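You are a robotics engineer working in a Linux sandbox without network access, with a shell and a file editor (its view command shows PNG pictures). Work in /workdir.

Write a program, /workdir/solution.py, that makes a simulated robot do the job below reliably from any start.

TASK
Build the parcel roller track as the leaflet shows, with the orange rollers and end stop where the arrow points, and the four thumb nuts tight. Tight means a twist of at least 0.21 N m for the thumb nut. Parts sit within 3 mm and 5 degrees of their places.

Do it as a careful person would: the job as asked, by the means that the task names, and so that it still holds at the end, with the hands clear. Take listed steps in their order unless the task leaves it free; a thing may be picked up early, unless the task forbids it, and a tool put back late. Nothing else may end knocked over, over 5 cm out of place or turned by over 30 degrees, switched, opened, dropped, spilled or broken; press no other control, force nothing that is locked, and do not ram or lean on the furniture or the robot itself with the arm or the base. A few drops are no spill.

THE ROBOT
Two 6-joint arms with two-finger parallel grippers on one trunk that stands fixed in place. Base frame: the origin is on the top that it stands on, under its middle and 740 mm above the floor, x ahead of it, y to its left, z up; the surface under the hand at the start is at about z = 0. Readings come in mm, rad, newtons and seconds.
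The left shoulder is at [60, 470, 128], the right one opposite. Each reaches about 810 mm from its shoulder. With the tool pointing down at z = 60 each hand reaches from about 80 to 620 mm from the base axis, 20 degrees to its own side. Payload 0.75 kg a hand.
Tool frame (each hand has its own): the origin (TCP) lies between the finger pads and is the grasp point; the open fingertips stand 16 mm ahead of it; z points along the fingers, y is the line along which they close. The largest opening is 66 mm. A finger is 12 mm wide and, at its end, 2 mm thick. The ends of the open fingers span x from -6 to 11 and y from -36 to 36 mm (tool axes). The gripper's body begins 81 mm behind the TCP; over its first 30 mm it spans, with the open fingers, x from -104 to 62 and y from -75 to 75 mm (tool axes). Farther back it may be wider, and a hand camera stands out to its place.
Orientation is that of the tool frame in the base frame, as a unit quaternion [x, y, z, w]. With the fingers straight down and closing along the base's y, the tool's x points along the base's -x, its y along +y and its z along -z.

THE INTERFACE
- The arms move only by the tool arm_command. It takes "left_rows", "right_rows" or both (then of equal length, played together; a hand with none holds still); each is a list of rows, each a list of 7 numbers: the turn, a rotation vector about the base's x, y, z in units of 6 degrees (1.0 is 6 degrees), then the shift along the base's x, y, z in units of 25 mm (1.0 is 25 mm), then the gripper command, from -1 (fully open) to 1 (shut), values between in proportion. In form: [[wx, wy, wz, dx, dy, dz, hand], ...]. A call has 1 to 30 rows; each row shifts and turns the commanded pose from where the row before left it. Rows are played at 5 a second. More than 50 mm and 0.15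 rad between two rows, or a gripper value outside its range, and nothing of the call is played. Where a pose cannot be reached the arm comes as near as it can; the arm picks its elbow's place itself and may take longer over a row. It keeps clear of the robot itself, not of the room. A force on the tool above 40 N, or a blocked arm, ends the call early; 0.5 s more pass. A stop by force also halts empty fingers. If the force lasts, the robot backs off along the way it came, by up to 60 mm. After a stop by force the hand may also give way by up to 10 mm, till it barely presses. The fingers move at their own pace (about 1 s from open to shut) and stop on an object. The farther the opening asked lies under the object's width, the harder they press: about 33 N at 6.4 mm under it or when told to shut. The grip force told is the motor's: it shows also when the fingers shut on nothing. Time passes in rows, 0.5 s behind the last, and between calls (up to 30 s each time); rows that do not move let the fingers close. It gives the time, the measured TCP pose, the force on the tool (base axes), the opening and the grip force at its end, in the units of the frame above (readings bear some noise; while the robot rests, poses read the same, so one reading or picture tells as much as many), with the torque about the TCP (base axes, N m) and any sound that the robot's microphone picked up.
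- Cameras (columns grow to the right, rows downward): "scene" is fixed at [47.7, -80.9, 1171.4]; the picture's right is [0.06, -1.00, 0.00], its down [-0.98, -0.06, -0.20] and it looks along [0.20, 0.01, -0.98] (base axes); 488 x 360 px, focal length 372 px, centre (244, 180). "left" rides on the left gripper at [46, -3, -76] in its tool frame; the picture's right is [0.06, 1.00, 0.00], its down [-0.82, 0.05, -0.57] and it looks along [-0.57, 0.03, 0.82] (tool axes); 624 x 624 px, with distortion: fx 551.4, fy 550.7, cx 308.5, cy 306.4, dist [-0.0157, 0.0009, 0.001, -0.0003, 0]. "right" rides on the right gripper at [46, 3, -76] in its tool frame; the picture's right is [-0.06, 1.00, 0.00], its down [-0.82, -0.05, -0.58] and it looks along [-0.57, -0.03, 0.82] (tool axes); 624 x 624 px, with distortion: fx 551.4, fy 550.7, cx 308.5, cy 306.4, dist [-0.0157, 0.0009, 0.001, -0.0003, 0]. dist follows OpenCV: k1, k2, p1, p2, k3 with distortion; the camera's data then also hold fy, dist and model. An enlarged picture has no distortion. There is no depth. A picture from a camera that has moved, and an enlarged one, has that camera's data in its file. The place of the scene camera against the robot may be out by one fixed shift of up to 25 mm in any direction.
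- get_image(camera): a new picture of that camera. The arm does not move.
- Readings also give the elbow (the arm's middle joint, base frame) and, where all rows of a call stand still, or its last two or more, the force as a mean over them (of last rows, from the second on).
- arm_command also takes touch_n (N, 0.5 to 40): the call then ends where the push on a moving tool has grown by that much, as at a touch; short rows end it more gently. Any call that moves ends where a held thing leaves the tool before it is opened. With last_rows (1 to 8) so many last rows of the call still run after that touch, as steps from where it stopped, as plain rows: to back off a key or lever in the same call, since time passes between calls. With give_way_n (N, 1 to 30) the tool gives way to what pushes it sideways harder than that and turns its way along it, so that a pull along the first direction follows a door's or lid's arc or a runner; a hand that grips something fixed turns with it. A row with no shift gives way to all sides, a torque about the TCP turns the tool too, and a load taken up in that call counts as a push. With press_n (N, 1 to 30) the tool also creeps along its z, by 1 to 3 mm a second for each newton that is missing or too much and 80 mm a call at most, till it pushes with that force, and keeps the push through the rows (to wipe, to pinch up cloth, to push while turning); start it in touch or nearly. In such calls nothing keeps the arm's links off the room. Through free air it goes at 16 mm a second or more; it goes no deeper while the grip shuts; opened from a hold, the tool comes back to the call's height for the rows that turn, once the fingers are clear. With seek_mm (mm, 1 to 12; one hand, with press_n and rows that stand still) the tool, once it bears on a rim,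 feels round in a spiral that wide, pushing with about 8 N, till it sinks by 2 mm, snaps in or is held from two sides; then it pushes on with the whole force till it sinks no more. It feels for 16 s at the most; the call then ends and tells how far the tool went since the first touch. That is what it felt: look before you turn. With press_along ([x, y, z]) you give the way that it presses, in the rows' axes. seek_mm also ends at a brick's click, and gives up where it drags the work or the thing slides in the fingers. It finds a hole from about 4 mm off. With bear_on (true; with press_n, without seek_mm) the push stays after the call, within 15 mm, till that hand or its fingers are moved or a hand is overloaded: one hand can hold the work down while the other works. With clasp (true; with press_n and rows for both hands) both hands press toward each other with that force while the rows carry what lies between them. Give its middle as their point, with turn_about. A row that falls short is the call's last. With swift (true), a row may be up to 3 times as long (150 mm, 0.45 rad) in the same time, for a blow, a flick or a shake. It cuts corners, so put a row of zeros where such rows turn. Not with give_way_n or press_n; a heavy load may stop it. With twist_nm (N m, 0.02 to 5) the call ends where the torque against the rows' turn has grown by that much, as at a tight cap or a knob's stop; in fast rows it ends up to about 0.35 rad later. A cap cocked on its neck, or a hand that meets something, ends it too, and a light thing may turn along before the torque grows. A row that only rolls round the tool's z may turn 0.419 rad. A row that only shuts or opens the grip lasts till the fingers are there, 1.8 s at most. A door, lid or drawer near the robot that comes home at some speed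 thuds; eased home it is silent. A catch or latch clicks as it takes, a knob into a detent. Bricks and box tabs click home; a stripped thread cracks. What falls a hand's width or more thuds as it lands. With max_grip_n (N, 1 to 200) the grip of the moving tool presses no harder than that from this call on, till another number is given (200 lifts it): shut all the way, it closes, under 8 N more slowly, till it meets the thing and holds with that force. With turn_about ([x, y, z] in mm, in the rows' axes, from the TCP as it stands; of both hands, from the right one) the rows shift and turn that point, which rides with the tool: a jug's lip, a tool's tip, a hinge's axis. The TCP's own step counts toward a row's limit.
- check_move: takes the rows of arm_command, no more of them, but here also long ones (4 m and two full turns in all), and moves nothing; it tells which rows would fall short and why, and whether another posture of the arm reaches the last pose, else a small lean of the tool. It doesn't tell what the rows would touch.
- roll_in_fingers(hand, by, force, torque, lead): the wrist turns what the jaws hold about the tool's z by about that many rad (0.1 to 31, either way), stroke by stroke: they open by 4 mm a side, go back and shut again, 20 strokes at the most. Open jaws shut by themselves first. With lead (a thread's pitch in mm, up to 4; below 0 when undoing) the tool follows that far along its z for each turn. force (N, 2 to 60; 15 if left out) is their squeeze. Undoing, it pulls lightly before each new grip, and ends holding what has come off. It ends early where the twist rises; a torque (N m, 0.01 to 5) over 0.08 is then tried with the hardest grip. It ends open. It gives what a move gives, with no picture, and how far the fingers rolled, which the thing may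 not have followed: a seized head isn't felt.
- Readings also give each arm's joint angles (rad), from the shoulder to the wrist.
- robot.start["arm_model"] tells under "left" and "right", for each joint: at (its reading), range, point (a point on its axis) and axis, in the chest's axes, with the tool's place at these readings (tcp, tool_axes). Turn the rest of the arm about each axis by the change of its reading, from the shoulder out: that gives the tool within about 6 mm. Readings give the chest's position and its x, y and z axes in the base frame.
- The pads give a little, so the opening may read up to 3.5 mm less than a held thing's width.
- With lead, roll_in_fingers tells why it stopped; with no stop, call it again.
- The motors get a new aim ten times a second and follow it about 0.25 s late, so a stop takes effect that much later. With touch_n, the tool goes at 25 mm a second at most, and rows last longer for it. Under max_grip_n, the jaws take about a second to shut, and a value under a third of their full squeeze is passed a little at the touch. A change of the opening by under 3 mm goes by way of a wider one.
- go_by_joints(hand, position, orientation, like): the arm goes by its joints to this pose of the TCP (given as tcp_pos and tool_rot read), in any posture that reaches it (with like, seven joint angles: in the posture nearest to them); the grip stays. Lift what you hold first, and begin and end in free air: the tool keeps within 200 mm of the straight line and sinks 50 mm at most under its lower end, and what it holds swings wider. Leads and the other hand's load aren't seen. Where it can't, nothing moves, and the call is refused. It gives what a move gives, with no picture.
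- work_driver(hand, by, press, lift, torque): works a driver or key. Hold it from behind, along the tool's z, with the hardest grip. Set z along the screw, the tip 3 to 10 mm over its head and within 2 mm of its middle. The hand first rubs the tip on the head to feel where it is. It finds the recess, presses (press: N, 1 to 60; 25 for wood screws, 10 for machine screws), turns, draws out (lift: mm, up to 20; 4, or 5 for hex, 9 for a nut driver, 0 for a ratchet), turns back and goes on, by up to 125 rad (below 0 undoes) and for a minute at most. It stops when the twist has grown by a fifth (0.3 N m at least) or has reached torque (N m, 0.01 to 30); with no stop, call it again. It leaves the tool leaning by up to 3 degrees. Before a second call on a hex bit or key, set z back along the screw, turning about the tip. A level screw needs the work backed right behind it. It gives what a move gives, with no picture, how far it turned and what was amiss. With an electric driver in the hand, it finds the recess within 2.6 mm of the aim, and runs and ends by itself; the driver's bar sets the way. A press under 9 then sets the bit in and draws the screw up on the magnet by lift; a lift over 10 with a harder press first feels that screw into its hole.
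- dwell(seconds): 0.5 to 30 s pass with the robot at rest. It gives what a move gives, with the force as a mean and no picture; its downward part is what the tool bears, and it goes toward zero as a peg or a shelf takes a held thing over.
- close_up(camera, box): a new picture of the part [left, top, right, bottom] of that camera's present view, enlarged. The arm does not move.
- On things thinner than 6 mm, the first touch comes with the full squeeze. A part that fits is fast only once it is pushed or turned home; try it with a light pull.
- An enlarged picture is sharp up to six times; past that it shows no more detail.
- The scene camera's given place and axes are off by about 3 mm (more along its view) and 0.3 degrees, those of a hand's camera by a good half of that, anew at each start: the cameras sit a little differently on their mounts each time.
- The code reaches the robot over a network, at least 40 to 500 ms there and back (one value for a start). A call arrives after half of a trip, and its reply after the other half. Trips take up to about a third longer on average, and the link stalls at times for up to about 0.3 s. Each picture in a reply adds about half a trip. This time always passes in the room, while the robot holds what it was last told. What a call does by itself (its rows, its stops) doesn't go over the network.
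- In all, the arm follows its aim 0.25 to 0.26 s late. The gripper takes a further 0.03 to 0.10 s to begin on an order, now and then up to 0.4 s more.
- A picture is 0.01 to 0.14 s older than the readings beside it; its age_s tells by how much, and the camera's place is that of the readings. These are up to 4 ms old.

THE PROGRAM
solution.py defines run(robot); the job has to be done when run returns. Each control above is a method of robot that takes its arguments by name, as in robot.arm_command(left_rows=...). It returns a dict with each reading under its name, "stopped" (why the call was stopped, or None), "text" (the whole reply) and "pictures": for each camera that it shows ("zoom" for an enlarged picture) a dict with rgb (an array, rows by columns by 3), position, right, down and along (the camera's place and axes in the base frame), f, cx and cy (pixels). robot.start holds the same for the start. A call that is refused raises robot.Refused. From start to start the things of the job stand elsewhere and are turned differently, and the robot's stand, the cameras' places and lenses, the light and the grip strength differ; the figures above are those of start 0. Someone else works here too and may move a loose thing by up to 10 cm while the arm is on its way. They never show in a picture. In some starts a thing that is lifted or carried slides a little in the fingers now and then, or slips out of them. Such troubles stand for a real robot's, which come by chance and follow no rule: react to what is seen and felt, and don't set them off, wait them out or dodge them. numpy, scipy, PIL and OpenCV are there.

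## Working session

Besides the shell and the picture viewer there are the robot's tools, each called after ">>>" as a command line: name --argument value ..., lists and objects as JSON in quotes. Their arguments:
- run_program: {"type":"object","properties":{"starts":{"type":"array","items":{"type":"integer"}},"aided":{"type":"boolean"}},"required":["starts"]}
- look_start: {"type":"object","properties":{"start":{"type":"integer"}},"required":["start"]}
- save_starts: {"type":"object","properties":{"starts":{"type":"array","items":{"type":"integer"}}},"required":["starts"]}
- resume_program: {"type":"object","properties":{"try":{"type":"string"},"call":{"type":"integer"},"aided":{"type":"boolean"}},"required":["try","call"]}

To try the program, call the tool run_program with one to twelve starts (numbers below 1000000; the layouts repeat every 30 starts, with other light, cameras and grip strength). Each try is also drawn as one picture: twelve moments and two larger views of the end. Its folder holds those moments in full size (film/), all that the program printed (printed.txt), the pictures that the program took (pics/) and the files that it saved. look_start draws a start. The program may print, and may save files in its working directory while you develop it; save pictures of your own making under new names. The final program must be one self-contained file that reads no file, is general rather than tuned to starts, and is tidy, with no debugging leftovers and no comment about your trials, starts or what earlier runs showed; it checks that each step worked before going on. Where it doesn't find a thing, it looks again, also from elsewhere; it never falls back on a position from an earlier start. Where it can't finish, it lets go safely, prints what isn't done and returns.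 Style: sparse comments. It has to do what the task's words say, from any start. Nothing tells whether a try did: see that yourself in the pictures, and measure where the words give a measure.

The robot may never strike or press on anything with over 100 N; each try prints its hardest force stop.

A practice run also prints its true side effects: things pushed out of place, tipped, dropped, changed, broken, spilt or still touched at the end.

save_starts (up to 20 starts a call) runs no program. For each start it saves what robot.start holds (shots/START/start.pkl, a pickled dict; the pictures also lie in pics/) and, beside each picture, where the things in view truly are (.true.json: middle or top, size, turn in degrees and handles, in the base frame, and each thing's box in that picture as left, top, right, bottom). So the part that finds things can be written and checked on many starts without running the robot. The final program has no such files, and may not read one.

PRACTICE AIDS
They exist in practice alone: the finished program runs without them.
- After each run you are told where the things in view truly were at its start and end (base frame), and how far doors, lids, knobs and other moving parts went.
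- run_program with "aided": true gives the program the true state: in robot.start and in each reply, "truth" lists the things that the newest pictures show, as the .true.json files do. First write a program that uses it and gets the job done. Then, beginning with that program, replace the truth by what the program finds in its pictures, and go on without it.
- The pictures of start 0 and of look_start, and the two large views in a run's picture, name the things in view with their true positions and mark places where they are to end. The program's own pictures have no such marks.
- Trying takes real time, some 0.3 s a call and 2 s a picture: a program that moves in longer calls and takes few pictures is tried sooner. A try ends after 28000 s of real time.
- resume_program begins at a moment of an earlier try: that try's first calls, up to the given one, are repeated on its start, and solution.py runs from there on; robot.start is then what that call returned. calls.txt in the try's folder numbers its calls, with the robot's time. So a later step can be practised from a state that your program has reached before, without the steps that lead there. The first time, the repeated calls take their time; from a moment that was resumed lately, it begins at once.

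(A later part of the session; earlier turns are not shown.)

```bash
cd /workdir; cat src/e_world.py
```

```text
# ---------------------------------------------------------------- what is known

FACES = turn('z', DEG * np.array([0, 10, -10]))
# Guesses at how a part has slid in the fingers: the slide, how far to look round it, and how much better it has to fit.
SLIDES = [(np.eye(4), .3, 0), (np.eye(4), 1.5, .03)] + [
    (shift(x, 0, z) @ turn('y', p), amount, handicap)
    for xs, zs, ps, amount, handicap in [((0, 2, -2), (0,), (0, .016, -.016, .035, -.035), .6, .06),
                                         ((0, 7, -7), (0, 5), (0, .06, -.06, .14, -.14, .24, -.24), 2.5, .14)]
    for p in ps for z in zs for x in xs]


def doubt(across, height, tilt, yaw):
    return np.array([across, across, height, tilt, tilt, yaw], float)


def agreement(J, ends, matched):
    """The share of edge points that match: along the part, across it or at its ends, whichever is worst."""
    w = unit(J[:, :3])[:, [0, 1, 0]] ** 2
    w[:, 2] *= ends
    return ((matched @ w + 3 * matched.mean()) / (w.sum(0) + 3)).min()


def key_points(kind):
    """The points of a part that have to meet the studs or the notches."""
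    x = {'rail': STUD_X, 'bar': STUD_X, 'stop': STUD_Y, 'steel': STUD_Y, 'orange': STUD_Y}.get(kind, 0)
    return np.array([[-x, 0, 0], [x, 0, 0], [0, 0, 15 * (kind not in ROLLERS)]], float)


class Part:
    """A part, with its pose in its holder's frame: the table's (None), the bed's or a hand's."""

    def __init__(self, kind, index):
        self.kind, self.shape, self.index = kind, SHAPES[kind], index
        self.T, self.holder, self.lost = np.eye(4), None, True
        self.goal, self.seat, self.origin, self.rack, self.racked, self.found = None, None, None, None, False, False

    def off_seat(self):
        X = key_points(self.kind)
        return norm(apply(self.T, X) - apply(self.seat, X)).max()


class World:
    """A Kalman filter over the errors of arms and cameras and the poses of all parts, fed with edges in pictures."""

    def __init__(self, start):
        self.arms = {name: Arm(name, start) for name in ('left', 'right')}
        for i, arm in enumerate(self.arms.values()):
            arm.index = 6 + 30 * i + np.arange(30)
        self.scene = np.zeros(6)
        kinds = [kind for kind, count in COUNT.items() for _ in range(count)]
        self.parts = [Part(kind, 66 + 6 * i + np.arange(6)) for i, kind in enumerate(kinds)]
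        self.bed, self.whites, self.leaflets, self.ruled_out = self.parts[0], {}, [], []
        self.forget()

    def forget(self):
        """Keeps the estimates, but doubts them as much as at first."""
        self.P = np.diag(np.r_[doubt(15, 15, .006, .006), ARM_DOUBT, ARM_DOUBT, np.zeros(6 * len(self.parts))] ** 2)
        for p in self.known():
            self.lay(p, p.T)

    def of(self, *kinds):
        return [p for p in self.parts if p.kind in kinds]

    def refit(self, views):
        """Fits the same pictures anew, now that the errors are known well enough for the filter to be linear."""
        self.forget()
        prior = np.diag(self.P).copy()
        x = np.concatenate([self.scene] + [np.r_[a.x[:REST.start], np.zeros(6)] for a in self.arms.values()])
        for view in views:
            self.advance(view)
            self.observe(view, limit=3)
        self.nudge(self.P[:, :len(x)] @ (-x / np.maximum(prior[:len(x)], 1e-12)))

    def lose(self, part):
        """Notes that a part is not where it was thought to be."""
        self.ruled_out.append((part.kind, self.where(part)[:2, 3]))
        part.lost = True

    def other(self, arm):
        return self.arms['right' if arm.name == 'left' else 'left']

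    def put(self, part, T, holder, sigma):
        """Sets a part's pose in the base frame afresh."""
        part.holder, part.lost, part.racked = holder, False, False
        part.T = inv(self.frame(holder)[0]) @ T
        self.P[part.index] = self.P[:, part.index] = 0
        self.blur(part, sigma)

    def blur(self, part, sigma, axes=None):
        """Adds doubt to a part's pose, along the axes of the base or of another thing."""
        R = self.where(axes)[:3, :3].T @ self.where(part)[:3, :3]
        A = block_diag(R.T, R.T) * sigma
        if part.kind in ROLLERS + ('spacer',):
            A[3 if part.kind in ROLLERS else 5] = 0
        self.P[np.ix_(part.index, part.index)] += A @ A.T

    def loosen(self, part, amount):
        """A held part may have slid along the pads, and turned on them."""
        self.blur(part, amount * np.array([1, .15, 1, .004, .015, .03 if part.kind == 'nut' else .004]), part.holder)

    def built(self):
        return [p for p in self.parts if p is self.bed or p.goal is not None]

    def jostle(self):
        """The bed may have slid a little, and the parts on it within their play."""
        self.blur(self.bed, doubt(.7, 0, 0, .003))
        for p in self.parts:
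            if p.goal is not None and p.kind != 'nut':
                play = 1. if p.kind in ROLLERS else .6
                self.put(p, self.where(self.bed) @ p.seat, self.bed, doubt(play, .3, .3 / p.shape.size, play / p.shape.size))

    def frame(self, thing, postures=None):
        """A thing's pose, and how it moves with the filter's state."""
        G = np.zeros((6, len(self.P)))
        if thing is None:
            return np.eye(4), G
        if isinstance(thing, Part):
            T, G = self.frame(thing.holder, postures)
            T = T @ thing.T
            G[:, thing.index] = adjoint(T)
            return T, G
        a = postures[thing.name] if postures else thing.a
        F = thing.true_frames(a)
        J, i = thing.twists(F), thing.index
        G[:, i[ZERO]], G[:, i[SAG]] = J, J * thing.loads(a)
        G[:, i[BASE]], G[:, i[REST]] = adjoint(pose(thing.shoulder)), adjoint(F[-1])
        return F[-1], G

    def where(self, thing, postures=None):
        if isinstance(thing, Part):
            return self.where(thing.holder, postures) @ thing.T
        return np.eye(4) if thing is None else thing.tool(postures[thing.name] if postures else None)

    def camera(self, view):
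        if view.camera == 'scene':
            G = np.zeros((6, len(self.P)))
            G[:, :6] = adjoint(view.given)
            return view.given @ exp6(self.scene), G
        arm = self.arms[view.camera]
        T, G = self.frame(arm, view.postures)
        T = T @ arm.mount @ exp6(arm.x[MOUNT])
        G[:, arm.index[MOUNT]] = adjoint(T)
        return T, G

    def fixtures(self):
        for p in self.parts:
            if p.racked:
                p.rack = flat(*p.T[:2, 3], 0, yaw_of(p.T))
        return [(RACK, p.rack) for p in self.parts if p.rack is not None] + [(MAST, np.eye(4))]

    def bodies(self, parts, postures=None):
        arms = [b for name, arm in self.arms.items() for b in arm.bodies(postures[name] if postures else None)]
        return [(p.shape, self.where(p, postures)) for p in parts] + self.fixtures() + arms

    def known(self):
        return [p for p in self.parts if not p.lost]

    def accept(self, view):
        """Notes the arms' postures for a new picture, and balances its colours."""
        if view.camera in self.arms:
            arm = self.arms[view.camera]
            a = arm.angles(view.given @ inv(arm.mount))
            arm.a = arm.a + wrap(a - arm.a)
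        view.postures = {name: arm.a for name, arm in self.arms.items()}
        self.advance(view)
        self.whites[view.camera] = view.balance(self.camera(view)[0], self.bodies(self.known()), self.whites.get(view.camera))
        return view

    def advance(self, view):
        """What the arm model leaves unexplained changes as the arm moves."""
        for name, arm in self.arms.items():
            i, keep = arm.index[REST], np.exp(-norm(view.postures[name] - arm.last_seen) / .5 - .02)
            arm.x[REST] *= keep
            self.P[i] *= keep
            self.P[:, i] *= keep
            self.P[i, i] += (1 - keep ** 2) * ARM_DOUBT[REST] ** 2
            arm.last_seen = view.postures[name]

    def save(self):
        return self.P.copy(), self.scene.copy(), [a.x.copy() for a in self.arms.values()], [p.T for p in self.parts]

    def restore(self, saved):
        self.P, self.scene = saved[0].copy(), saved[1].copy()
        for arm, x in zip(self.arms.values(), saved[2]):
            arm.x = x.copy()
        for part, T in zip(self.parts, saved[3]):
            part.T = T

    def nudge(self, dx):
        self.scene += dx[:6]
        for arm in self.arms.values():
            arm.x += dx[arm.index]
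        for part in self.parts:
            part.T = part.T @ exp6(dx[part.index])

    def rate(self, views, part):
        """The share of a part's edges that fit these pictures, and how many there are."""
        n, share = np.array([self.observe(view, [part], learn=False).get(part, (0, 0)) for view in views]).T
        return np.sqrt(n) @ share / max(np.sqrt(n).sum(), 1), n.sum()

    def acquire(self, views, part, place, nudges, least):
        """Fits a part from several first guesses, made by place(nudge), and keeps the best one if it fits well enough."""
        before, state = self.save(), (part.holder, part.lost, part.racked)
        best = least, None
        for nudge in nudges:
            place(nudge)
            for view in views:
                self.observe(view, [part])
            share, n = self.rate(views, part)
            if share > best[0] and n >= 20:
                best = share, self.save()
            self.restore(before)
            if share > .8 and best[1]:
                break
        if best[1]:
            self.restore(best[1])
        else:
            part.holder, part.lost, part.racked = state
        return bool(best[1])

    def acquire_lying(self, view, part, T, least=.66):
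        steps = (0, 0), (8, 0), (-8, 0), (0, 7), (0, -7), (18, 0), (-18, 0), (8, 7), (8, -7), (-8, 7), (-8, -7), (34, 0), (-34, 0)
        nudges = {'nut': FACES, 'spacer': FACES[:1]}.get(part.kind, [shift(*d) for d in steps])
        T = flat(*T[:3, 3], yaw_of(T))
        return self.acquire([view], part, lambda D: self.lay(part, T @ D), nudges, least)

    def track(self, views, part):
        """Fits a held part, trying first small slides, then large ones; gives the share of its edges that fit."""
        before = self.save()
        best, fitted = .3, before
        for D, amount, handicap in SLIDES:
            if best > .76 - 1.5 * handicap:
                break
            part.T = D @ part.T
            self.loosen(part, amount)
            if part.kind == 'nut':
                self.turn_faces(views[-1], part)
            for view in views:
                self.observe(view, [part])
            share, n = self.rate(views, part)
            share -= handicap * (.8 + 80 / max(n, 1))
            if share > best and n >= 20:
                best, fitted = share, self.save()
            self.restore(before)
        self.restore(fitted)
        return self.rate(views, part)[0]

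    def turn_faces(self, view, nut):
        """Turns a nut until its twelve faces fit the picture best."""
        T, shares = nut.T, []
        self.blur(nut, doubt(0, 0, 0, .08))
        for D in FACES:
            nut.T = T @ D
            shares.append(self.observe(view, [nut], learn=False).get(nut, (0, 0))[1])
        nut.T = T @ FACES[np.argmax(shares)]

    def lay(self, part, T):
        racked = part.kind in ROLLERS and T[2, 3] > 17
        height = RACK_HEIGHT if racked else 10 * (part.kind in ROLLERS)
        self.put(part, flat(*T[:2, 3], height, yaw_of(T)), None, doubt(40, .3 if racked else .05, .04 / part.shape.size, .1))
        part.racked = racked

    def aim(self, view, reach=90):
        """Turns a hand camera that is still far off until the parts lie about where it shows them."""
        Tc, G = self.camera(view)
        parts = self.known()
        bodies = self.bodies(parts, view.postures)
        S = view.samples(Tc, bodies, range(len(parts)), 10)
        if len(S['u']) < 60:
            return
        rolls = DEG * np.arange(-6, 6.1, 2)
        sets = [dict(S, u=view.c + (S['u'] - view.c) @ turn('z', r)[:2, :2]) for r in rolls]
        sets = [{name: a[view.within(s['u'])] for name, a in s.items()} for s in sets]
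        _, i, d = view.best_shift(sets, reach)
        # The shift tells where the middle of the parts lies in the picture, the roll how they are turned.
        centre = view.rays(S['u'].mean(0)[None])[0]
        z = S['z'].mean()
        seen = self.frame(parts[np.bincount(S['body']).argmax()], view.postures)[1]
        D = inv(adjoint(Tc)) @ (seen - G)
        H = np.array([[1 / z, 0, -centre[0] / z, 0, 1, 0], [0, 1 / z, -centre[1] / z, -1, 0, 0], [0, 0, 0, 0, 0, 1]]) @ D
        gain = self.P @ H.T @ inv(H @ self.P @ H.T + np.diag([.008, .008, .025]) ** 2)
        self.nudge(gain @ np.r_[d / view.f, -rolls[i]])

    def observe(self, view, only=None, limit=6., learn=True):
        """Fits the parts to a picture. Gives for each part how many edge points should show and the share that do."""
        parts = self.known()
        Tc, Gc = self.camera(view)
        bodies = self.bodies(parts, view.postures)
        S = view.samples(Tc, bodies, [i for i, p in enumerate(parts) if only is None or p in only])
        counts = np.bincount(S['body'], minlength=len(parts))
        used = np.flatnonzero(counts >= 6)
        if not len(used):
            return {}
        S = {name: a[counts[S['body']] >= 6] for name, a in S.items()}
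        rows = [np.flatnonzero(S['body'] == i) for i in used]
        Z = [inv(Tc) @ bodies[i][1] for i in used]
        pad = np.eye(7, 6)
        D = np.vstack([pad @ inv(adjoint(bodies[i][1])) @ (self.frame(parts[i], view.postures)[1] - Gc) for i in used])
        shake = np.vstack([pad @ inv(adjoint(z)) for z in Z]) * doubt(.1, .1, .0003, .0003)
        scale = view.f[0] / S['z']
        # Each part has seven unknowns: its pose, and by how much glare and blur make it look wider.
        slack = np.concatenate([(.05 + .2 / scale[k].mean()) * np.r_[doubt(1, 1, *[1 / parts[i].shape.size] * 2), 1.3]
                                for i, k in zip(used, rows)])
        C = D @ self.P @ D.T + shake @ shake.T + np.diag(slack ** 2)
        fine = np.maximum(.6, np.array([p.shape.rough for p in parts])[S['body']] * scale)
        ends = (abs(S['X'][:, 0]) > 135) & (S['inner'] != GREY) & (S['inner'] != STEEL)
        y, u, J = np.zeros(len(C)), S['u'].copy(), np.zeros((len(scale), 7))
        J[:, 6] = scale * (S['inner'] != S['outer']) * (S['inner'] != HOLE)
        body, valid = np.searchsorted(used, S['body']), np.ones(len(used))
        for stage in range(7):
            spread = np.zeros(len(u))
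            for b, k in enumerate(rows):
                own = slice(7 * b, 7 * b + 7)
                M = Z[b] @ exp6(y[own][:6])
                Xc = apply(M, S['X'][k])
                u[k] = view.pixels(Xc) + S['n'][k] * J[k, 6:] * y[own][6]
                g = S['n'][k] * view.f / Xc[:, 2:]
                g = np.c_[g, -(g * Xc[:, :2]).sum(1) / Xc[:, 2]] @ M[:3, :3]
                J[k, :6] = np.c_[g, np.cross(S['X'][k], g)]
                spread[k] = np.sqrt(((J[k] @ C[own, own]) * J[k]).sum(1))
            if stage == 0:
                reach = np.clip(3 * spread + 2, 0, np.minimum(limit * scale + 2, 36))
                tracked = np.array([np.median(spread[k] / scale[k]) < 2 for k in rows])
            else:
                reach = .6 * reach
            final = (reach < 5 * fine).all() or stage == 6
            reach = np.maximum(reach, 4 * fine)
            offset, fit = view.match(S, u, reach)
            step = np.zeros(len(C))
            for tight in .6, .4, .25, .18, .18, .18:
                r = offset - (J * step.reshape(-1, 7)[body]).sum(1)
                matched = (fit > 0) & (abs(r) < 1.5 * fine)
                if final and tight < .2:
                    share = np.array([agreement(J[k], ends[k], matched[k]) for k in rows])
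                    valid = (share > .4) | tracked & np.array([matched[k].mean() > .5 for k in rows])
                w = valid[body] * fit / (1 + (r / (tight * reach)) ** 2) ** 2 * .25 / fine ** 2
                A = block_diag(*[(J[k].T * w[k]) @ J[k] for k in rows])
                pull = np.concatenate([(J[k].T * w[k]) @ offset[k] for k in rows]) + A @ y
                keep = inv(np.eye(len(C)) + A @ C)
                step = C @ keep @ pull - y
            y += step
            if final:
                break
        if learn:
            PD = self.P @ D.T
            self.nudge(PD @ keep @ pull)
            self.P -= PD @ keep @ A @ PD.T
            self.P = (self.P + self.P.T) / 2
        view.fit = S, u, r, fit
        return {parts[i]: (len(k), s) for i, k, s in zip(used, rows, share)}
```

```bash
cd /workdir; cat src/f_find.py src/g_plan.py
```

```text
# ---------------------------------------------------------------- finding parts

AREA = (20, 690), (-560, 660)
CELL = 1.5


def mean_share(result):
    return sum(n * s for n, s in result.values()) / (sum(n for n, _ in result.values()) + 30)


def ringed(name, x, y, gap, weight=1.):
    """A patch of a map that counts for a part, with a border that counts against it."""
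    return [(name, -x, x, -y, y, weight),
            (name, -x, x, y + gap, y + gap + 5, -.35 * weight), (name, -x, x, -y - gap - 5, -y - gap, -.35 * weight),
            (name, x + gap, x + gap + 5, -y, y, -.15 * weight), (name, -x - gap - 5, -x - gap, -y, y, -.15 * weight)]


def mirrored(name, x0, x1, y0, y1, weight):
    return [(name, x0, x1, y0, y1, weight / 2), (name, -x1, -x0, -y1, -y0, weight / 2)]


# For each kind: the turns to try, in degrees, and the patches (map, x from, x to, y from, y to, weight) that make its score.
TEMPLATES = {
    'bed': (range(0, 360, 4), [('red', -105, 50, -7, 7, .5), ('red', 55, 80, -16, 16, .3), ('red', 80, 104, -4, 4, .2),
                               ('red', -105, 45, 15, 30, -.5), ('red', -105, 45, -30, -15, -.5)]),
    'rail': (range(0, 180, 2), ringed('blue', 153, 6, 7)),
    'bar': (range(0, 180, 2), ringed('yellow', 153, 5, 6)),
    'stop': (range(0, 180, 5), mirrored('red', 34, 72, -6, 6, .7) + [('black', -26, 26, -9, 9, .3), ('red', -24, 24, -6, 6, -.7)]
             + mirrored('red', 34, 72, 13, 19, -.5)),
    'orange': (range(0, 180, 5), ringed('orange', 44, 7, 10)),
    'steel': (range(0, 180, 5), ringed('shiny', 44, 8, 10) + mirrored('cap', 45, 51, -6, 6, .6)),
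    'nut': ([0], ringed('brass', 10, 10, 7)),
    'spacer': ([0], ringed('dark', 6, 6, 7, 1.2)),
}
# A map's material, and two heights at which a part's footprint shows that material from any side.
FOOTPRINTS = {'red': (RED, 10, 10), 'blue': (BLUE, 4, 22), 'yellow': (YELLOW, 4, 15), 'black': (BLACK, 10, 22),
              'orange': (ORANGE, 22, 22), 'brass': (BRASS, 4, 15), 'dark': (BLACK, 4, 10), 'wood': (WOOD, 4, 4)}


class Plan:
    """A picture as maps of materials, seen from above."""

    def __init__(self, view, Tc, area=AREA):
        self.xs, self.ys = (np.arange(lo, hi, CELL) for lo, hi in area)
        self.view, self.Tc, self.layers, self.maps = view, Tc, {}, {}

    def layer(self, z):
        if z not in self.layers:
            image, covered = self.view.from_above(self.Tc, self.xs, self.ys, z)
            self.layers[z] = traits(image), covered
        return self.layers[z]

    def material(self, m, z):
        seen, covered = self.layer(z)
        return likeness(seen, m, (.07, .07, .06)) * covered

    def map(self, name):
        if name in FOOTPRINTS and name not in self.maps:
            m, low, high = FOOTPRINTS[name]
            self.maps[name] = np.minimum(self.material(m, low), self.material(m, high))
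        elif name not in self.maps:
            (red, blue, level), covered = self.layer(22)
            plain = np.exp(-(np.maximum(red, 0) / .16) ** 2 - (np.minimum(blue, 0) / .2) ** 2) * (red > -.3) * covered
            window = np.ones((7, 7), np.uint8)
            high, low = cv2.dilate(level, window), cv2.erode(level, window)
            self.maps['shiny'] = plain * np.clip(((high - low) / (high + .1) - .1) / .2, 0, 1) * (level > .25)
            self.maps['cap'] = np.clip((cv2.morphologyEx(level, cv2.MORPH_CLOSE, window) / (level + .1) - 1), 0, 1) * covered
        return np.float32(self.maps[name])

    def at(self, name, X):
        i, j = (np.clip(((v - axis[0]) / CELL).round().astype(int), 0, len(axis) - 1) for v, axis in zip(X.T, (self.xs, self.ys)))
        return self.map(name)[i, j]

    def proposals(self, kind, least=.3, most=14):
        """Likely poses on the table, the best first."""
        turns, patches = TEMPLATES[kind]
        seeds = np.argwhere(cv2.blur(self.map('black' if kind == 'stop' else patches[0][0]), (7, 7)) > .3)
        seeds = seeds[seeds.sum(1) % 2 == 0] if len(seeds) > 8000 else seeds
        if not len(seeds):
            return []
        best, angle = np.zeros(len(seeds)), np.zeros(len(seeds))
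        for degrees in turns:
            R = turn('z', degrees * DEG)[:2, :2]
            p = seeds @ R
            reach = np.array([max(abs(v) for q in patches for v in q[i:i + 2]) for i in (1, 3)]) / CELL + 3
            origin = np.floor(p.min(0) - reach)
            size = (p.max(0) + reach - origin).astype(int) + 1
            M = np.c_[R[::-1, ::-1], (R @ origin)[::-1]]
            i, j = (p - origin).round().astype(int).T
            sums, score = {}, 0
            for name, *box, weight in patches:
                if name not in sums:
                    sums[name] = cv2.integral(cv2.warpAffine(self.map(name), M, tuple(size[::-1]),
                                                             flags=cv2.WARP_INVERSE_MAP), sdepth=cv2.CV_32F)
                x0, x1, y0, y1 = np.round(np.array(box) / CELL).astype(int) + [0, 1, 0, 1]
                s = sums[name]
                score += weight * (s[i + x1, j + y1] - s[i + x0, j + y1] - s[i + x1, j + y0] + s[i + x0, j + y0]) / (x1 - x0) / (y1 - y0)
            angle[score > best] = degrees * DEG
            best = np.maximum(best, score)
        X, found = np.c_[self.xs[seeds[:, 0]], self.ys[seeds[:, 1]]], []
        while best.max() > least and len(found) < most:
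            k = best.argmax()
            found.append((flat(*X[k], 0, angle[k]), best[k]))
            d = abs((X - X[k]) @ found[-1][0][:2, :2])
            best[(d < [.25 * SHAPES[kind].size + 9, 13]).all(1)] = 0
        return found


def discover(world, view, area=AREA, kinds=COUNT):
    """Looks in a picture for the parts that are missing; gives those that it finds."""
    plan, found = Plan(view, world.camera(view)[0], area), []
    beside = [[x, y, 0] for x in range(-40, 41, 10) for y in (-20, -17, 17, 20)]
    for kind in kinds:
        missing = [p for p in world.of(kind) if p.lost]
        for T, score in plan.proposals(kind) if missing else ():
            racked = kind in ROLLERS and plan.at('wood', apply(T, beside)[:, :2]).mean() > .3
            T = T @ shift(z=RACK_HEIGHT if racked else 10 * (kind in ROLLERS))
            skin = apply(T, SHAPES[kind].skin)
            inside = [apply(inv(world.where(p)), skin) for p in world.known()]
            if any(((X > p.shape.lo - 3) & (X < p.shape.hi + 3)).all(1).mean() > .1 for X, p in zip(inside, world.known())):
                continue
            if score < .5 or any(k == kind and norm(X - T[:2, 3]) < 10 for k, X in world.ruled_out):
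                continue
            part = min(missing, key=lambda p: norm(p.T[:2, 3] - T[:2, 3]))
            if not world.acquire_lying(view, part, T):
                if score < .8 or kind in ROLLERS + ROUND and not racked:
                    continue
                world.lay(part, T)
            part.found = True
            found.append(part)
            missing.remove(part)
            if not missing:
                break
    return found


def coverage(world, view, spot):
    """How much of the table round a spot a picture shows."""
    X, Tc = spot + [[x, y, 0] for x in range(-80, 81, 40) for y in range(-80, 81, 40)], world.camera(view)[0]
    hidden = cast(Tc[:3, 3], X - Tc[:3, 3], world.bodies([]))[2] >= 0
    return (view.within(view.pixels(apply(inv(Tc), X))) & ~hidden).mean()


def find_bed(world, view):
    """Finds the bed again, with all that is built on it, after it has been shifted."""
    bed, parts, T = world.bed, world.known(), world.bed.T
    Tc, yaws, sets = world.camera(view)[0], DEG * np.arange(-30, 31, 2.5), []
    for yaw in yaws:
        bed.T = T @ turn('z', yaw)
        sets.append(view.samples(Tc, world.bodies(parts), [parts.index(p) for p in world.built()], 10))
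    _, i, d = view.best_shift(sets, 130 * view.f[0] / Tc[2, 3])
    middle = T[:3, 3] + [0, 0, 25]
    ray = view.rays(view.pixels(apply(inv(Tc), middle))[None] + d)[0] @ Tc[:3, :3].T
    world.lay(bed, flat(*Tc[:3, 3] + ray * (middle[2] - Tc[2, 3]) / ray[2], yaw_of(T) + yaws[i]))
    for _ in range(2):
        result = world.observe(view, world.built())
    return mean_share(result) > .5


def find_leaflets(world, view):
    """The leaflet's foot is the first long line behind the bed. Those of the jobs next door stand in line with it."""
    racks = [T[1, 3] for shape, T in world.fixtures() if shape is RACK] + [world.bed.T[1, 3] + y for y in (-350, 350)]
    middle = (min(racks) + max(racks)) / 2
    xs = np.arange(apply(world.bed.T, world.bed.shape.skin)[:, 0].max() + 35, AREA[0][1])
    level = cv2.GaussianBlur(view.from_above(world.camera(view)[0], xs, middle + np.arange(-190., 190), 0)[0].mean(2), (0, 0), .6)
    line = np.median(abs(level[2:] - level[:-2]), 1)
    X = np.vstack([apply(p.T, p.shape.skin) for p in world.known()])
    line[xs[1:-1] < X[abs(X[:, 1] - middle) < 190, 0].max()] = 0
    world.leaflets = [shift(xs[np.argmax(line > .5 * line.max())] - 2, middle + y) @ turn('y', .58) for y in (-790, 0, 790)]


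# ---------------------------------------------------------------- planning

class Trouble(Exception):
    pass


# For each kind: its width between the fingers, the height of the fingertips on it, and the offsets to try along it.
GRIPS = {'rail': (18, 6, (0, 18, -18)), 'bar': (16, 4, (0, 18, -18)), 'stop': (26, 5, (0,)), 'steel': (20, -8, (0,)),
         'orange': (20, -8, (0,)), 'spacer': (19, 2.5, (0,)), 'nut': (27, 3, (0,))}
PICK_GAP, PLACE_GAP, LIFT, HOVER = 12., 6., 65., 22.


def entry_height(kind):
    """How high a part is when it first meets the studs or the rails."""
    return 49. if kind in ROLLERS else STUD_TOP


def grasps(kind):
    """Tool poses in the part's frame, with their costs."""
    _, tips, offsets = GRIPS[kind]
    pad = DOWN @ shift(0 if kind == 'nut' else -2, 0, -12)
    return [(shift(x, 0, tips + 4 + 6 * abs(np.sin(p * DEG))) @ turn('y', p * DEG) @ pad, (p / 15) ** 2 + abs(x) / 6)
            for x in offsets for p in (0, 10, -10, 20, -20, 30, -30, 40, -40)]


def symmetries(kind):
    """Turns that leave a part the same, with their costs."""
    yaws = np.arange(0, 360, {'spacer': 15, 'nut': 30}.get(kind, 180)) * DEG
    rolls = (0, 10, -10, 17, -17, 25, -25) if kind in ROLLERS else (0,)
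    return np.array([turn('z', y) @ turn('x', r * DEG) for y in yaws for r in rolls]), np.tile(np.square(rolls) / 150, len(yaws))


class Space:
    """What an arm has to keep clear of."""

    def __init__(self, world, arm, ignore=None, alone=False):
        self.arm, self.other = arm, None
        bodies = [(p.shape, world.where(p)) for p in world.parts if p.found and p is not ignore and p.holder is not arm]
        bodies += world.fixtures() + [(FOOT, pose(a.shoulder * [1, 1, 0])) for a in world.arms.values()]
        bodies += [(LEAFLET, T) for T in world.leaflets]
        boxes = [(T[:3, :3] @ M.T, apply(T, box.mean(0)), abs(M @ (box[1] - box[0])) / 2, r)
                 for shape, T in bodies for box, (M, r) in zip(shape.boxes, shape.rounding)]
        self.R, self.centre, self.half, self.radius = map(np.array, zip(*boxes))
        self.extent = (abs(self.R) @ self.half[..., None])[..., 0]
        if not alone:
            other = world.other(arm)
            rolls = np.arange(0, 6, .5) if other.held and other.held.kind == 'nut' else [0]
            centres, radii = other.balls(other.a + np.outer(rolls, np.eye(6)[5]))
            tips = apply(other.tool(), [[0, y, z] for y in (-30, 30) for z in (-5, -50)])
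            self.other = np.vstack([*centres, tips]), np.r_[np.tile(radii, len(rolls)), 25, 25, 38, 38]

    def distance(self, X, horizon):
        """From each point to the nearest thing, up to the horizon."""
        flat_X = X.reshape(-1, 3)
        least = np.full(len(flat_X), float(horizon))
        lo, hi = self.centre - self.extent - horizon, self.centre + self.extent + horizon
        for i in np.flatnonzero(((lo < flat_X.max(0)) & (hi > flat_X.min(0))).all(1)):
            q = abs((flat_X - self.centre[i]) @ self.R[i]) - self.half[i]
            across = np.hypot(*np.maximum(q[:, :2] + self.radius[i], 0).T) - self.radius[i]
            least = np.minimum(least, np.hypot(np.maximum(across, 0), np.maximum(q[:, 2], 0)))
        if self.other:
            for centre, r in zip(*self.other):
                least = np.minimum(least, norm(flat_X - centre) - r - 10)
        return least.reshape(X.shape[:-1])

    def clearance(self, A, width, held=None, horizon=30):
        """For a stack of postures: the room round the fingers and what they hold, and round the rest of the arm."""
        X = FINGER_POINTS + [0, width / 2, 0]
        X = np.vstack([X, X * [1, -1, 1]] + ([apply(held.T, held.shape.skin)] if held else []))
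        centres, radii = self.arm.balls(A)
        arm = np.minimum(self.distance(centres, horizon + radii.max()), centres[..., 2] - 30) - radii
        return self.distance(apply(self.arm.tool(A), X), horizon).min(-1), arm.min(-1)

    def site_costs(self, poses, width, rise, sweep=False):
        """The cost of each tool pose as a place to work at, coming from rise above it."""
        A = self.arm.solve(np.stack([shift(z=z) @ poses for z in (0, .3 * rise, .6 * rise, rise)], 1))
        if sweep:
            A = np.concatenate([A] + [A[:, :1] + [0, 0, 0, 0, 0, r] for r in .4 * np.arange(1, 9)], 1)
        room, cost = self.arm.room(A).min(1), np.full(len(poses), np.inf)
        k = np.flatnonzero(room > 0)
        if len(k):
            fingers, rest = (c.min(1) for c in self.clearance(A[k], width))
            tight = 4 / (fingers + .3) + 15 / np.maximum(rest, 1) + .25 / (room[k] + .1) + .1 * (A[k, 0, 5] + 3.5 * sweep) ** 2
            cost[k] = np.where((fingers > .7) & (rest > 8), tight, np.inf)
        return cost

    def route(self, goal):
        """Postures that lead the arm to the goal through free air."""
        arm = self.arm

        def room(A):
            return np.minimum(*self.clearance(A, arm.width, arm.held))

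        def free(a, b):
            """Near its two ends, the way may be as narrow as they are."""
            A = np.linspace(a, b, int(abs(b - a) @ [25, 25, 18, 8, 10, 8]) + 2)
            X = arm.tool(A)[:, :3, 3]
            margin = np.minimum(narrow + .15 * norm((X[:, None] - ends) * [1, 1, 0]), 19).min(1)
            return (room(A) >= margin).all() and X[:, 2].min() > min(100, X[0, 2], X[-1, 2]) - 5

        def raised(a, z):
            T = arm.tool(a)
            b = arm.solve(shift(z=max(0, z - T[2, 3])) @ T)
            return np.clip(a + wrap(b - a), arm.limits[0] - .05, arm.limits[1] + .05)

        ends, narrow = arm.tool(np.array([arm.a, goal]))[:, :3, 3], np.clip(room(np.array([arm.a, goal])) - 3, -1, 19)
        if narrow.min() > 17 and free(arm.a, goal):
            return [goal]
        rng = np.random.default_rng(0)
        for detours in 0, 40:
            for z in 135, 170, 220, 280:
                a, b = raised(arm.a, z), raised(goal, z)
                if not (free(arm.a, a) and free(b, goal)):
                    continue
                if free(a, b):
                    return [a, b, goal]
                for k in range(detours):
                    via = a + (b - a) * rng.uniform(0, 1, 6) + rng.normal(0, .15 + k / 60, 6) * [1, .5, .5, 0, 0, 1]
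                    via[3:5] = (a + b)[3] / 2, ((a + b)[[1, 2, 4]].sum() / 2) - via[1] - via[2]
                    if arm.room(via) > 0 and free(a, via) and free(via, b):
                        return [a, via, b, goal]
        raise Trouble('no free way for the %s arm' % arm.name)

    def viewpoints(self, target, distances, margin):
        """Free postures in which the arm's camera looks at the target."""
        leans = [turn('y', p * DEG) @ turn('x', r * DEG) for p, r in ((0, 0), (-18, 0), (18, 0), (-10, 14), (-10, -14), (-32, 0))]
        poses = np.array([flat(*target, az * DEG) @ lean @ DOWN @ shift(.57 * d - 46, 0, 76 - .82 * d)
                          for d in distances for az in range(0, 360, 20) for lean in leans])
        A = self.arm.solve(poses)
        A = A[(self.arm.room(A) > .1) & (poses[:, 2, 3] > 100 + margin) & (abs(poses[:, 1, 3]) < 620) & (poses[:, 0, 3] > 60)]
        return A[np.minimum(*self.clearance(A, 66, horizon=margin + 1)) >= margin] if len(A) else A


class Move:
    """An arm takes a part by a grasp, after the turn spin, and brings it to the pose end."""

    def __init__(self, cost=np.inf, arm=None, part=None, grasp=None, spin=None, end=None, goal=None):
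        self.cost, self.arm, self.part, self.grasp, self.spin, self.end, self.goal = cost, arm, part, grasp, spin, end, goal
        self.failures = 0


def options(space, kind, T, width, rise, threaded=False):
    """For each grasp, the least cost of working at a part's pose T, and the turn that gives it."""
    G, (S, extra) = np.array([g for g, _ in grasps(kind)]), symmetries(kind)
    G = G[:1] if threaded else G
    cost = np.full((len(grasps(kind)), len(S)), np.inf)
    cost[:len(G)] = space.site_costs((T @ S @ G[:, None]).reshape(-1, 4, 4), width, rise, threaded).reshape(len(G), -1) + extra
    return cost.min(1), S[cost.argmin(1)]


def pick_options(world, arm, part, T=None):
    space = Space(world, arm, part, alone=True)
    return options(space, part.kind, world.where(part) if T is None else T, GRIPS[part.kind][0] + PICK_GAP, LIFT)


def place_options(world, arm, kind, goal):
    rise = entry_height(kind) + HOVER - goal[2, 3]
    return options(Space(world, arm, alone=True), kind, world.where(world.bed) @ goal, GRIPS[kind][0] + PLACE_GAP, rise, kind == 'nut')


def combine(arm, part, pick, place, end, goal=None):
    G, extra = zip(*grasps(part.kind))
    total = pick[0] + place[0] + extra
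    k = total.argmin()
    return Move(total[k], arm, part, G[k], pick[1][k], end @ place[1][k], goal)


def relay(world, part, picks, takers):
    """A move to a free spot on the table, where the part can be taken anew."""
    arms, best, tried = list(world.arms.values()), Move(), 0
    spots = np.array([flat(x, y, 10 * (part.kind in ROLLERS), yaw) for x in range(110, 540, 15) for y in range(-260, 320, 15)
                      for yaw in ([0] if part.kind in ROUND else [0, PI / 2])])
    reach = np.max([norm(spots[:, :2, 3] - a.shoulder[:2]) for a in arms], 0)
    spots, reach = spots[reach < 660], reach[reach < 660]
    room = Space(world, arms[0], part, alone=True).distance(apply(spots, part.shape.skin[::3]), 40).min(1)
    for k in np.argsort(np.maximum(reach, 545) - 2.5 * room):
        if room[k] < 12 or tried > 8 and best.arm or tried > 60:
            continue
        tried += 1
        there = {arm: pick_options(world, arm, part, spots[k]) for arm in arms}
        onward = min(combine(arm, part, there[arm], takers[arm], spots[k]).cost for arm in arms)
        for arm in arms:
            move = combine(arm, part, picks[arm], there[arm], spots[k])
            move.cost += onward + 60 / room[k]
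            best = min(best, move, key=lambda m: m.cost)
    return best


def next_move(world, kind, goals):
    """Shares the loose parts of a kind out among the goals, and gives the hardest of those moves."""
    arms = list(world.arms.values())
    parts = [p for p in world.of(kind) if p.goal is None and not p.lost]
    picks = [{arm: pick_options(world, arm, p) for arm in arms} for p in parts]
    places = [{arm: place_options(world, arm, kind, g) for arm in arms} for g in goals]
    moves = [[min((combine(arm, p, pick[arm], place[arm], g, g) for arm in arms), key=lambda m: m.cost)
              for g, place in zip(goals, places)] for p, pick in zip(parts, picks)]
    cost = np.minimum([[m.cost for m in row] for row in moves], 100)
    pairs = sorted(zip(*linear_sum_assignment(cost)), key=lambda ij: (cost[ij] == 100, -cost[ij]))
    for i, j in pairs:
        move = moves[i][j] if cost[i, j] < 100 else relay(world, parts[i], picks[i], places[j])
        if move.cost < np.inf:
            return move
    raise Trouble('no arm can bring a %s to its place' % NAMES[kind])
```

```bash
cd /workdir; cat src/h_rig.py dev/hook.py; cat dev/mk.sh dev/b.sh dev/st.py dev/ed.py
```

```text
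# ---------------------------------------------------------------- moving and looking

def pace(amount):
    """Shares of a way that takes this many rows at full speed, with a gentle start and end."""
    n = 1
    while np.minimum(np.minimum(np.arange(n) + 1, n - np.arange(n)) / 2.5, 1).sum() < amount:
        n += 1
    speed = np.minimum(np.minimum(np.arange(n) + 1, n - np.arange(n)), 2.5)
    return speed.cumsum() / speed.sum()


def rows_needed(poses, speed):
    steps = np.array([log6(inv(a) @ b) for a, b in zip(poses, poses[1:])])
    return len(steps) * max(norm(steps[:, :3]).max() / speed, norm(steps[:, 3:]).max() / .115)


class Rig:
    def __init__(self, robot):
        self.robot, self.world = robot, World(robot.start)
        self.arms = list(self.world.arms.values())
        self.lenses = {name: View(name, picture) for name, picture in robot.start['pictures'].items()}

    def call(self, control, **arguments):
        try:
            return getattr(self.robot, control)(**arguments)
        except self.robot.Refused as refusal:
            raise Trouble('%s was refused: %s' % (control, refusal))

    def send(self, arm, rows, **options):
        for i in range(0, len(rows), 30):
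            reply = self.call('arm_command', **{arm.name + '_rows': [[*map(float, r), arm.squeeze] for r in rows[i:i + 30]]}, **options)
            for each in self.arms:
                each.read(reply)
            if reply['stopped'] or 'press_n' in options:
                arm.drive.resume()
            if reply['stopped'] and options:
                break
            if reply['stopped']:
                raise Trouble('the %s arm %s' % (arm.name, reply['stopped']))
        return reply

    def play(self, arm, path, touching=False):
        """Leads the arm through postures, allowing for its joints' friction and sag."""
        drive, start = arm.drive, arm.a
        rows, sliding = [], np.zeros(6)
        for last, a in zip([start, *path], path):
            sliding = np.clip(sliding + (a - last) / .001, -1, 1)
            T = drive.aim(a, sliding)
            rows.append(np.r_[log6(T @ inv(drive.command))[3:] / (6 * DEG), (T - drive.command)[:3, 3] / 25])
            drive.command = T
        self.send(arm, rows)
        if not touching:
            drive.learn(start, path[-1], sliding)

    def swing(self, arm, goal):
        t = pace(rows_needed(arm.frames(np.linspace(arm.a, goal, 16))[-1], 38))
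        self.play(arm, arm.a + t[:, None] * (goal - arm.a))

    def travel(self, arm, goal):
        try:
            route = Space(self.world, arm).route(goal)
        except Trouble:
            self.make_way(self.world.other(arm))
            route = Space(self.world, arm).route(goal)
        for a in route:
            if abs(a - arm.a).max() > .02:
                self.swing(arm, a)

    def make_way(self, arm):
        for a in Space(self.world, arm).route(arm.aside(.15, 250, 240)):
            self.swing(arm, a)

    def glide(self, arm, T, speed=12., touching=False):
        """Takes the tool straight to the true pose T."""
        now = arm.tool()
        self.trace(arm, between(now, T, pace(rows_needed([now, T], speed))), touching)

    def stir(self, arm, T, radius):
        """Takes the tool slowly to T, in spirals round its way."""
        t = np.linspace(0, 1, 61)[1:]
        aside = radius * np.sin(2 * PI * t)[:, None] * np.c_[np.cos(42 * t), np.sin(42 * t)]
        self.trace(arm, np.array([shift(*d) for d in aside]) @ between(arm.tool(), T, t), True)

    def trace(self, arm, poses, touching):
        path = arm.a + wrap(arm.solve(poses) - arm.a)
        if arm.room(path).min() < min(-.05, arm.room(arm.a)):
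            raise Trouble('the %s arm cannot reach' % arm.name)
        self.play(arm, path, touching)

    def miss(self, arm, T, points):
        """How far points of the tool are from where T has them; height counts for less."""
        return norm((apply(arm.tool(), points) - apply(T, points)) * [1, 1, .35]).max()

    def settle(self, arm, T, points, tolerance, tries=8):
        for _ in range(tries):
            self.glide(arm, T)
            if self.miss(arm, T, points) < tolerance:
                break

    def roll(self, arm, by, step=.4, **options):
        """Turns the hand about its own axis; tells whether a rising twist stopped it."""
        n, drive = int(abs(by) / step) + 1, arm.drive
        drive.command = drive.command @ turn('z', by)
        reply = self.send(arm, [np.r_[drive.command[:3, 2] * by / n / (6 * DEG), 0, 0, 0]] * n, **options)
        return 'torque' in (reply['stopped'] or '')

    def rise(self, arm, height):
        self.glide(arm, shift(z=height) @ arm.tool(), 15)

    def grip(self, arm, width):
        arm.squeeze = float(np.clip(1 - width / 33, -1, 1))
        self.send(arm, np.zeros((1, 6)))

    def picture(self, camera, box=None):
        if box is None:
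            return self.call('get_image', camera=camera)['pictures'][camera]
        return self.call('close_up', camera=camera, box=[int(v) for v in box])['pictures']['zoom']

    def shoot(self, camera, box=None):
        return View(camera, self.picture(camera, box))

    def eye(self, arm, a=None):
        return arm.tool(a) @ arm.mount @ exp6(arm.x[MOUNT])

    def frame_round(self, arm, X):
        """The box of the arm's camera that holds these points, or None if that is about all of it."""
        lens = self.lenses[arm.name]
        u = lens.pixels(apply(inv(self.eye(arm)), X))
        side = max(np.ptp(u, axis=0).max(), lens.size[0] / 4)
        corner = np.clip((u.min(0) + u.max(0) - side) / 2, 0, lens.size - side)
        return np.r_[corner, corner + side] if side < .8 * lens.size.min() else None

    def overview(self):
        """The scene camera's view of the table, enlarged piece by piece."""
        lens = self.lenses['scene']
        u = np.clip(lens.pixels(apply(inv(lens.given), [[x, y, 0] for x in (50, 650) for y in (-500, 620)])), 0, lens.size)
        size = -(-lens.size // 3)
        lo, hi = u.min(0), u.max(0)
        xs, ys = (np.linspace(lo[i], hi[i] - size[i], int((hi[i] - lo[i]) / (size[i] - 3)) + 1).astype(int) for i in (0, 1))
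        tiles = [self.picture('scene', (x, y, x + size[0], y + size[1])) for x in xs for y in ys]
        return self.world.accept(stitch(self.picture('scene'), tiles))

    def look(self, arm):
        return self.world.accept(self.shoot(arm.name))

    def look_together(self, arm, points):
        """Pictures from the other arm's camera and from the arm's own."""
        watcher, before = self.world.other(arm), arm.a
        second, own = self.shoot(watcher.name, self.frame_round(watcher, points)), self.look(arm)
        arm.a = (before + arm.a) / 2
        self.world.accept(second)
        arm.a = own.postures[arm.name]
        return second, own

    def post_watcher(self, arm, part):
        """Brings the other arm's camera to where it sees the held part across the holding arm's line of sight."""
        world, watcher = self.world, self.world.other(arm)
        X = apply(world.where(part), part.shape.skin[::len(part.shape.skin) // 25 + 1])
        target, space = X.mean(0), Space(world, watcher)
        A = space.viewpoints(target, (320, 420, 520) if part.shape.size > 100 else (280, 360, 460), 45)
        if min(space.clearance(watcher.a, watcher.width)) > 25 and unit(target - self.eye(watcher)[:3, 3]) @ self.eye(watcher)[:3, 2] > .96:
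            A = np.vstack([A, watcher.a])
        if not len(A):
            return
        eyes = self.eye(watcher, A)[:, :3, 3]
        cost = 3 * (unit(target - eyes) @ unit(target - self.eye(arm)[:3, 3])) ** 2 + norm(target - eyes) / 300
        cost += .25 * abs(A - watcher.a).max(1) + .6 * (A != watcher.a).any(1)
        bodies = [(part.shape, world.where(part))] + arm.bodies()
        best = np.argsort(cost)[:60]
        hidden = np.array([(cast(eyes[k], unit(X - eyes[k]), bodies)[2] > 0).mean() for k in best])
        for k in best[np.argsort(cost[best] + 4 * hidden)][:4]:
            try:
                route = space.route(A[k])
            except Trouble:
                continue
            for a in route:
                if abs(a - watcher.a).max() > .02:
                    self.swing(watcher, a)
            return


# ---- development wrapper
import pickle, sys, time, traceback
np.set_printoptions(precision=2, suppress=True, linewidth=220)
import builtins, resource
def print(*a, **k):
    t = ' '.join(map(str, a))
    if JOB is None or __name__ == '__main__': return builtins.print(t)
    with open('log.txt', 'a') as f: f.write(t + '\n')
    if t.startswith(('END', 'Traceback', 'Not', 'Done', 'Giving')): builtins.print(t[-300:])
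class Proxy:
    def __init__(s, robot, n=0): s.r, s.n, s.start, s.t = robot, n, robot.start, 0; s.Refused = robot.Refused
    def __getattr__(s, name):
        f = getattr(s.r, name)
        def g(**kw):
            r = f(**kw); s.n += 1; s.t = r.get('time', s.t); s.last = r
            if r.get('stopped') or name not in ('arm_command', 'get_image', 'close_up'): print('   [%d] %s stopped=%s | %s' % (s.n, name, str(r.get('stopped')).split(';')[0], r['text'][:400].replace('\n', ' ; ') if name != 'arm_command' else ''))
            return r
        return g
def _draw(v):
    im = np.ascontiguousarray(v.rgb[:, :, ::-1]).copy()
    if hasattr(v, 'fit'):
        S, U, r, fit = v.fit
        for u, a, b in zip(U, r, fit): cv2.circle(im, tuple(np.round(u * 16).astype(int)), 12, (0, 0, 255) if b == 0 else (0, 255, 0) if abs(a) < 1.2 else (255, 0, 255), -1, cv2.LINE_AA, 4)
    return im
JOB = None; LOG = []
def _wrap(cls, name, after=None, before=None):
    f = getattr(cls, name)
    def g(s, *a, **k):
        if before: before(s, *a, **k)
        r = f(s, *a, **k)
        if after: after(s, r, *a, **k)
        return r
    setattr(cls, name, g)
def _follow(s, r, views, part):
    for v in views: _obs(s.world, s.world.observe(v, learn=False), v)
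def _obs(s, r, view, only=None, limit=6., learn=True):
    if only is None and learn and JOB is not None:
        n = getattr(view, 'n', 0); cv2.imwrite('v%04d_%s.jpg' % (n, view.camera[0]), _draw(view))
        if JOB.move: JOB.last_move = JOB.move
        mv = getattr(JOB, 'last_move', None); part = mv.part if mv else None
        txt = ''
        if part in r:
            txt = '%s %d:%.2f' % (part.kind, *r[part])
            if isinstance(part.holder, Arm):
                D = inv(adjoint(s.where(part))) @ (s.frame(part)[1] - s.frame(s.bed)[1]); C = D @ s.P @ D.T
                txt += ' slid%s sd%s' % (log6(mv.grasp @ part.T) * [1, 1, 1, 57.3, 57.3, 57.3], np.sqrt(np.diag(C)) * [1, 1, 1, 57.3, 57.3, 57.3])
            elif part.holder is s.bed: txt += ' off%s' % (log6(inv(mv.end) @ part.T) * [1, 1, 1, 57.3, 57.3, 57.3])
        print('   v%d %s sh%.2f bed(%.1f %.1f %.2f) %s low:%s' % (n, view.camera[0], mean_share(r), *s.bed.T[:2, 3], yaw_of(s.bed.T) / DEG, txt, ' '.join('%s%.2f' % (p.kind[:3], q) for p, (m, q) in r.items() if q < .5 and m > 20)))
def _shot(s, v, *a): v.n = s.robot.n
def _glide(s, r, arm, T, speed=0, **k):
    e = log6(inv(T) @ arm.tool()); R = T[:3, :3]
    if VERBOSE: print('      g%d z%.1f e%s r%s f%s' % (s.robot.n, T[2, 3], R @ e[:3], R @ e[3:] * 57.3, arm.force.round(0)))
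def _play(s, r, arm, path, touching=False): LOG.append((s.robot.n, s.robot.t, arm.name, path[-1], arm.a, arm.angles(arm.drive.command), np.r_[arm.drive.offset, arm.drive.scale], arm.force))
def _read(s, r, reply): s.force = np.array(reply[s.name + '_force'])
_wrap(Arm, 'read', _read)
def _keep(s, tag):
    robot = s.robot; s.robot = None
    try: pickle.dump((s, robot.n), open('state_%04d_%s.pkl' % (robot.n, tag), 'wb'))
    except Exception as e: print('no state', e)
    s.robot = robot
def _step(s, kind): _keep(s, kind); print('== %s call %d t %.0f lost %s' % (kind, s.robot.n, s.robot.t, [p.kind for p in s.world.parts if p.lost]))
def _pick(s, m): print('  pick %s %s at %s cost %.1f tilt %.0f -> %s' % (m.part.kind, m.arm.name, m.part.T[:2, 3].round(), m.cost, np.arccos(-(m.end @ m.grasp)[2, 2]) / DEG, m.end[:3, 3].round() if m.goal is not None else ('relay', m.end[:2, 3])))
_wrap(World, 'observe', _obs); _wrap(Job, 'follow', _follow); _wrap(Rig, 'stir', lambda s, r, arm, T, radius: (print('   stir', radius), _glide(s, r, arm, T))); _wrap(Rig, 'shoot', _shot); _wrap(Rig, 'overview', _shot); _wrap(Rig, 'glide', _glide); _wrap(Rig, 'play', _play)
_wrap(Job, 'step', before=_step); _wrap(Job, 'pick', before=_pick); _wrap(Job, 'start_thread', after=lambda s, r, arm: print('   thread', r, 'z %.1f' % s.world.where(arm.held)[2, 3], arm.force))
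_wrap(Job, 'tighten', after=lambda s, r, arm, room: print('   tighten', r, 'twist %.2f room %.1f h %.1f' % (arm.twist, room, s.move.part.T[2, 3])))
import types
_m = sys.modules.get(__name__)
if __name__ != '__main__':
    _m = types.ModuleType('sol'); sys.modules['sol'] = _m
    for _k, _v in list(globals().items()):
        if isinstance(_v, type) and _v.__module__ == __name__: _v.__module__ = 'sol'; setattr(_m, _k, _v)
def load(path):
    class U(pickle.Unpickler):
        def find_class(s, mod, name): return globals()[name] if name in ('Job', 'World', 'Arm', 'Part', 'Shape', 'View', 'Move', 'Drive') else super().find_class(mod, name)
    job, n = U(open(path, 'rb')).load()
    job.__dict__.setdefault('bed_astray', False); job.world.__dict__.setdefault('ruled_out', [])
    for p in job.world.parts:
        p.shape = SHAPES[p.kind]
        p.__dict__.setdefault('origin', None)
        if p.goal is not None: p.goal = min(GOALS[p.kind], key=lambda g: abs(g - p.goal).sum())
    if job.move and job.move.goal is not None: job.move.goal = min(GOALS[job.move.part.kind], key=lambda g: abs(g - job.move.goal).sum())
    return job, n
_run, _Job = run, Job.__init__
def _init(s, robot):
    global JOB
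    _Job(s, robot); JOB = s
Job.__init__ = _init
def run(robot):
    global JOB
    t0 = time.process_time()
    try:
        if RESUME:
            JOB, n = load(RESUME); JOB.robot = Proxy(robot, n)
            EXPERIMENT(JOB)
        else:
            _run(Proxy(robot))
    except BaseException:
        print('Traceback', traceback.format_exc()[-1200:])
    print('END call', JOB.robot.n, 't', JOB.robot.t, 'cpu %.0f' % (time.process_time() - t0), 'MB', resource.getrusage(0).ru_maxrss // 1000); _keep(JOB, 'end'); pickle.dump(LOG, open('moves.pkl', 'wb'))
def _snap(s, view, only=None, limit=6., learn=True):
    if (only is None or len(only) > 1) and learn and JOB is not None and __name__ != '__main__' and not getattr(view, 'snapped', 0):
        view.snapped = 1; os.makedirs('snap', exist_ok=True); mv = JOB.move or getattr(JOB, 'last_move', None)
        d = {k: v for k, v in view.__dict__.items() if k not in ('rgb', 'image', 'fit')}
        ref = lambda h: None if h is None else h.name if isinstance(h, Arm) else 'bed'
        pickle.dump(dict(view=d, jpg=cv2.imencode('.jpg', view.rgb, [1, 97, cv2.IMWRITE_JPEG_SAMPLING_FACTOR, cv2.IMWRITE_JPEG_SAMPLING_FACTOR_444])[1], white=s.whites[view.camera], P=s.P.astype(np.float32), scene=s.scene,
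            arms=[(a.x, a.a, a.width) for a in s.arms.values()], parts=[(p.T, ref(p.holder), p.lost, p.racked, p.rack, p.goal, p.seat, p.found) for p in s.parts],
            part=s.parts.index(mv.part) if mv else None, grasp=mv.grasp if mv else None), open('snap/%04d.pkl' % getattr(view, 'n', 0), 'wb'))
_wrap(World, 'observe', before=_snap)
_wrap(World, 'acquire', after=lambda s, r, views, part, *a: JOB is not None and print('   acquire', part.kind, r, s.where(part)[:3, 3].round()))
def snap(world, path):
    d = pickle.load(open(path, 'rb')); v = View.__new__(View); v.__dict__.update(d['view']); v.rgb = cv2.imdecode(d['jpg'], 1); v.image = (v.rgb / d['white']).astype(np.float32)
    world.P, world.scene = d['P'].astype(float), d['scene']
    for a, q in zip(world.arms.values(), d['arms']): a.x, a.a, a.width = q
    for p, q in zip(world.parts, d['parts']):
        p.T, h, p.lost, p.racked, p.rack, p.goal, p.seat, p.found = q; p.holder = world.bed if h == 'bed' else world.arms.get(h); p.shape = SHAPES[p.kind]
    return v, None if d['part'] is None else world.parts[d['part']], d['grasp']
#!/bin/bash
# usage: mk.sh [extra python file]
cd /workdir; cat src/*.py > solution.py
printf '\nVERBOSE = True\nRESUME = None\nEXPERIMENT = lambda job: job.build()\n' >> solution.py
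cat dev/hook.py >> solution.py
[ -n "$1" ] && cat "$1" >> solution.py
python3 -c "import ast;ast.parse(open('/workdir/solution.py').read())"
#!/bin/bash
# usage: b.sh NNN -> troubles in each start
for d in /workdir/runs/$1_*; do echo "## $(basename $d) $(grep -E '^==' $d/log.txt | tail -1)"; grep -nE "^(Try|   \[|\S*Error|END|\S*Trouble|Not|   thread False|   tighten False)|relay" $d/log.txt | grep -v "torque grew" | cut -c1-${2:-150}; done
import glob,sys
exec(''.join(open(f).read() for f in sorted(glob.glob('/workdir/src/*.py'))))
VERBOSE=True
exec(open('/workdir/dev/hook.py').read())
sys.path.insert(0,'/workdir/dev'); from mont import mont
def sub(f,a,b):
    f='/workdir/src/'+f+'.py' if '/' not in f else f
    s=open(f).read(); assert s.count(a)==1,(f,a,s.count(a)); open(f,'w').write(s.replace(a,b))
def between(f,a,b,new):
    f='/workdir/src/'+f+'.py'
    s=open(f).read(); assert s.count(a)==1,(f,a,s.count(a)); i=s.index(a); j=s.index(b,i) if b else len(s); open(f,'w').write(s[:i]+new+s[j:])
```

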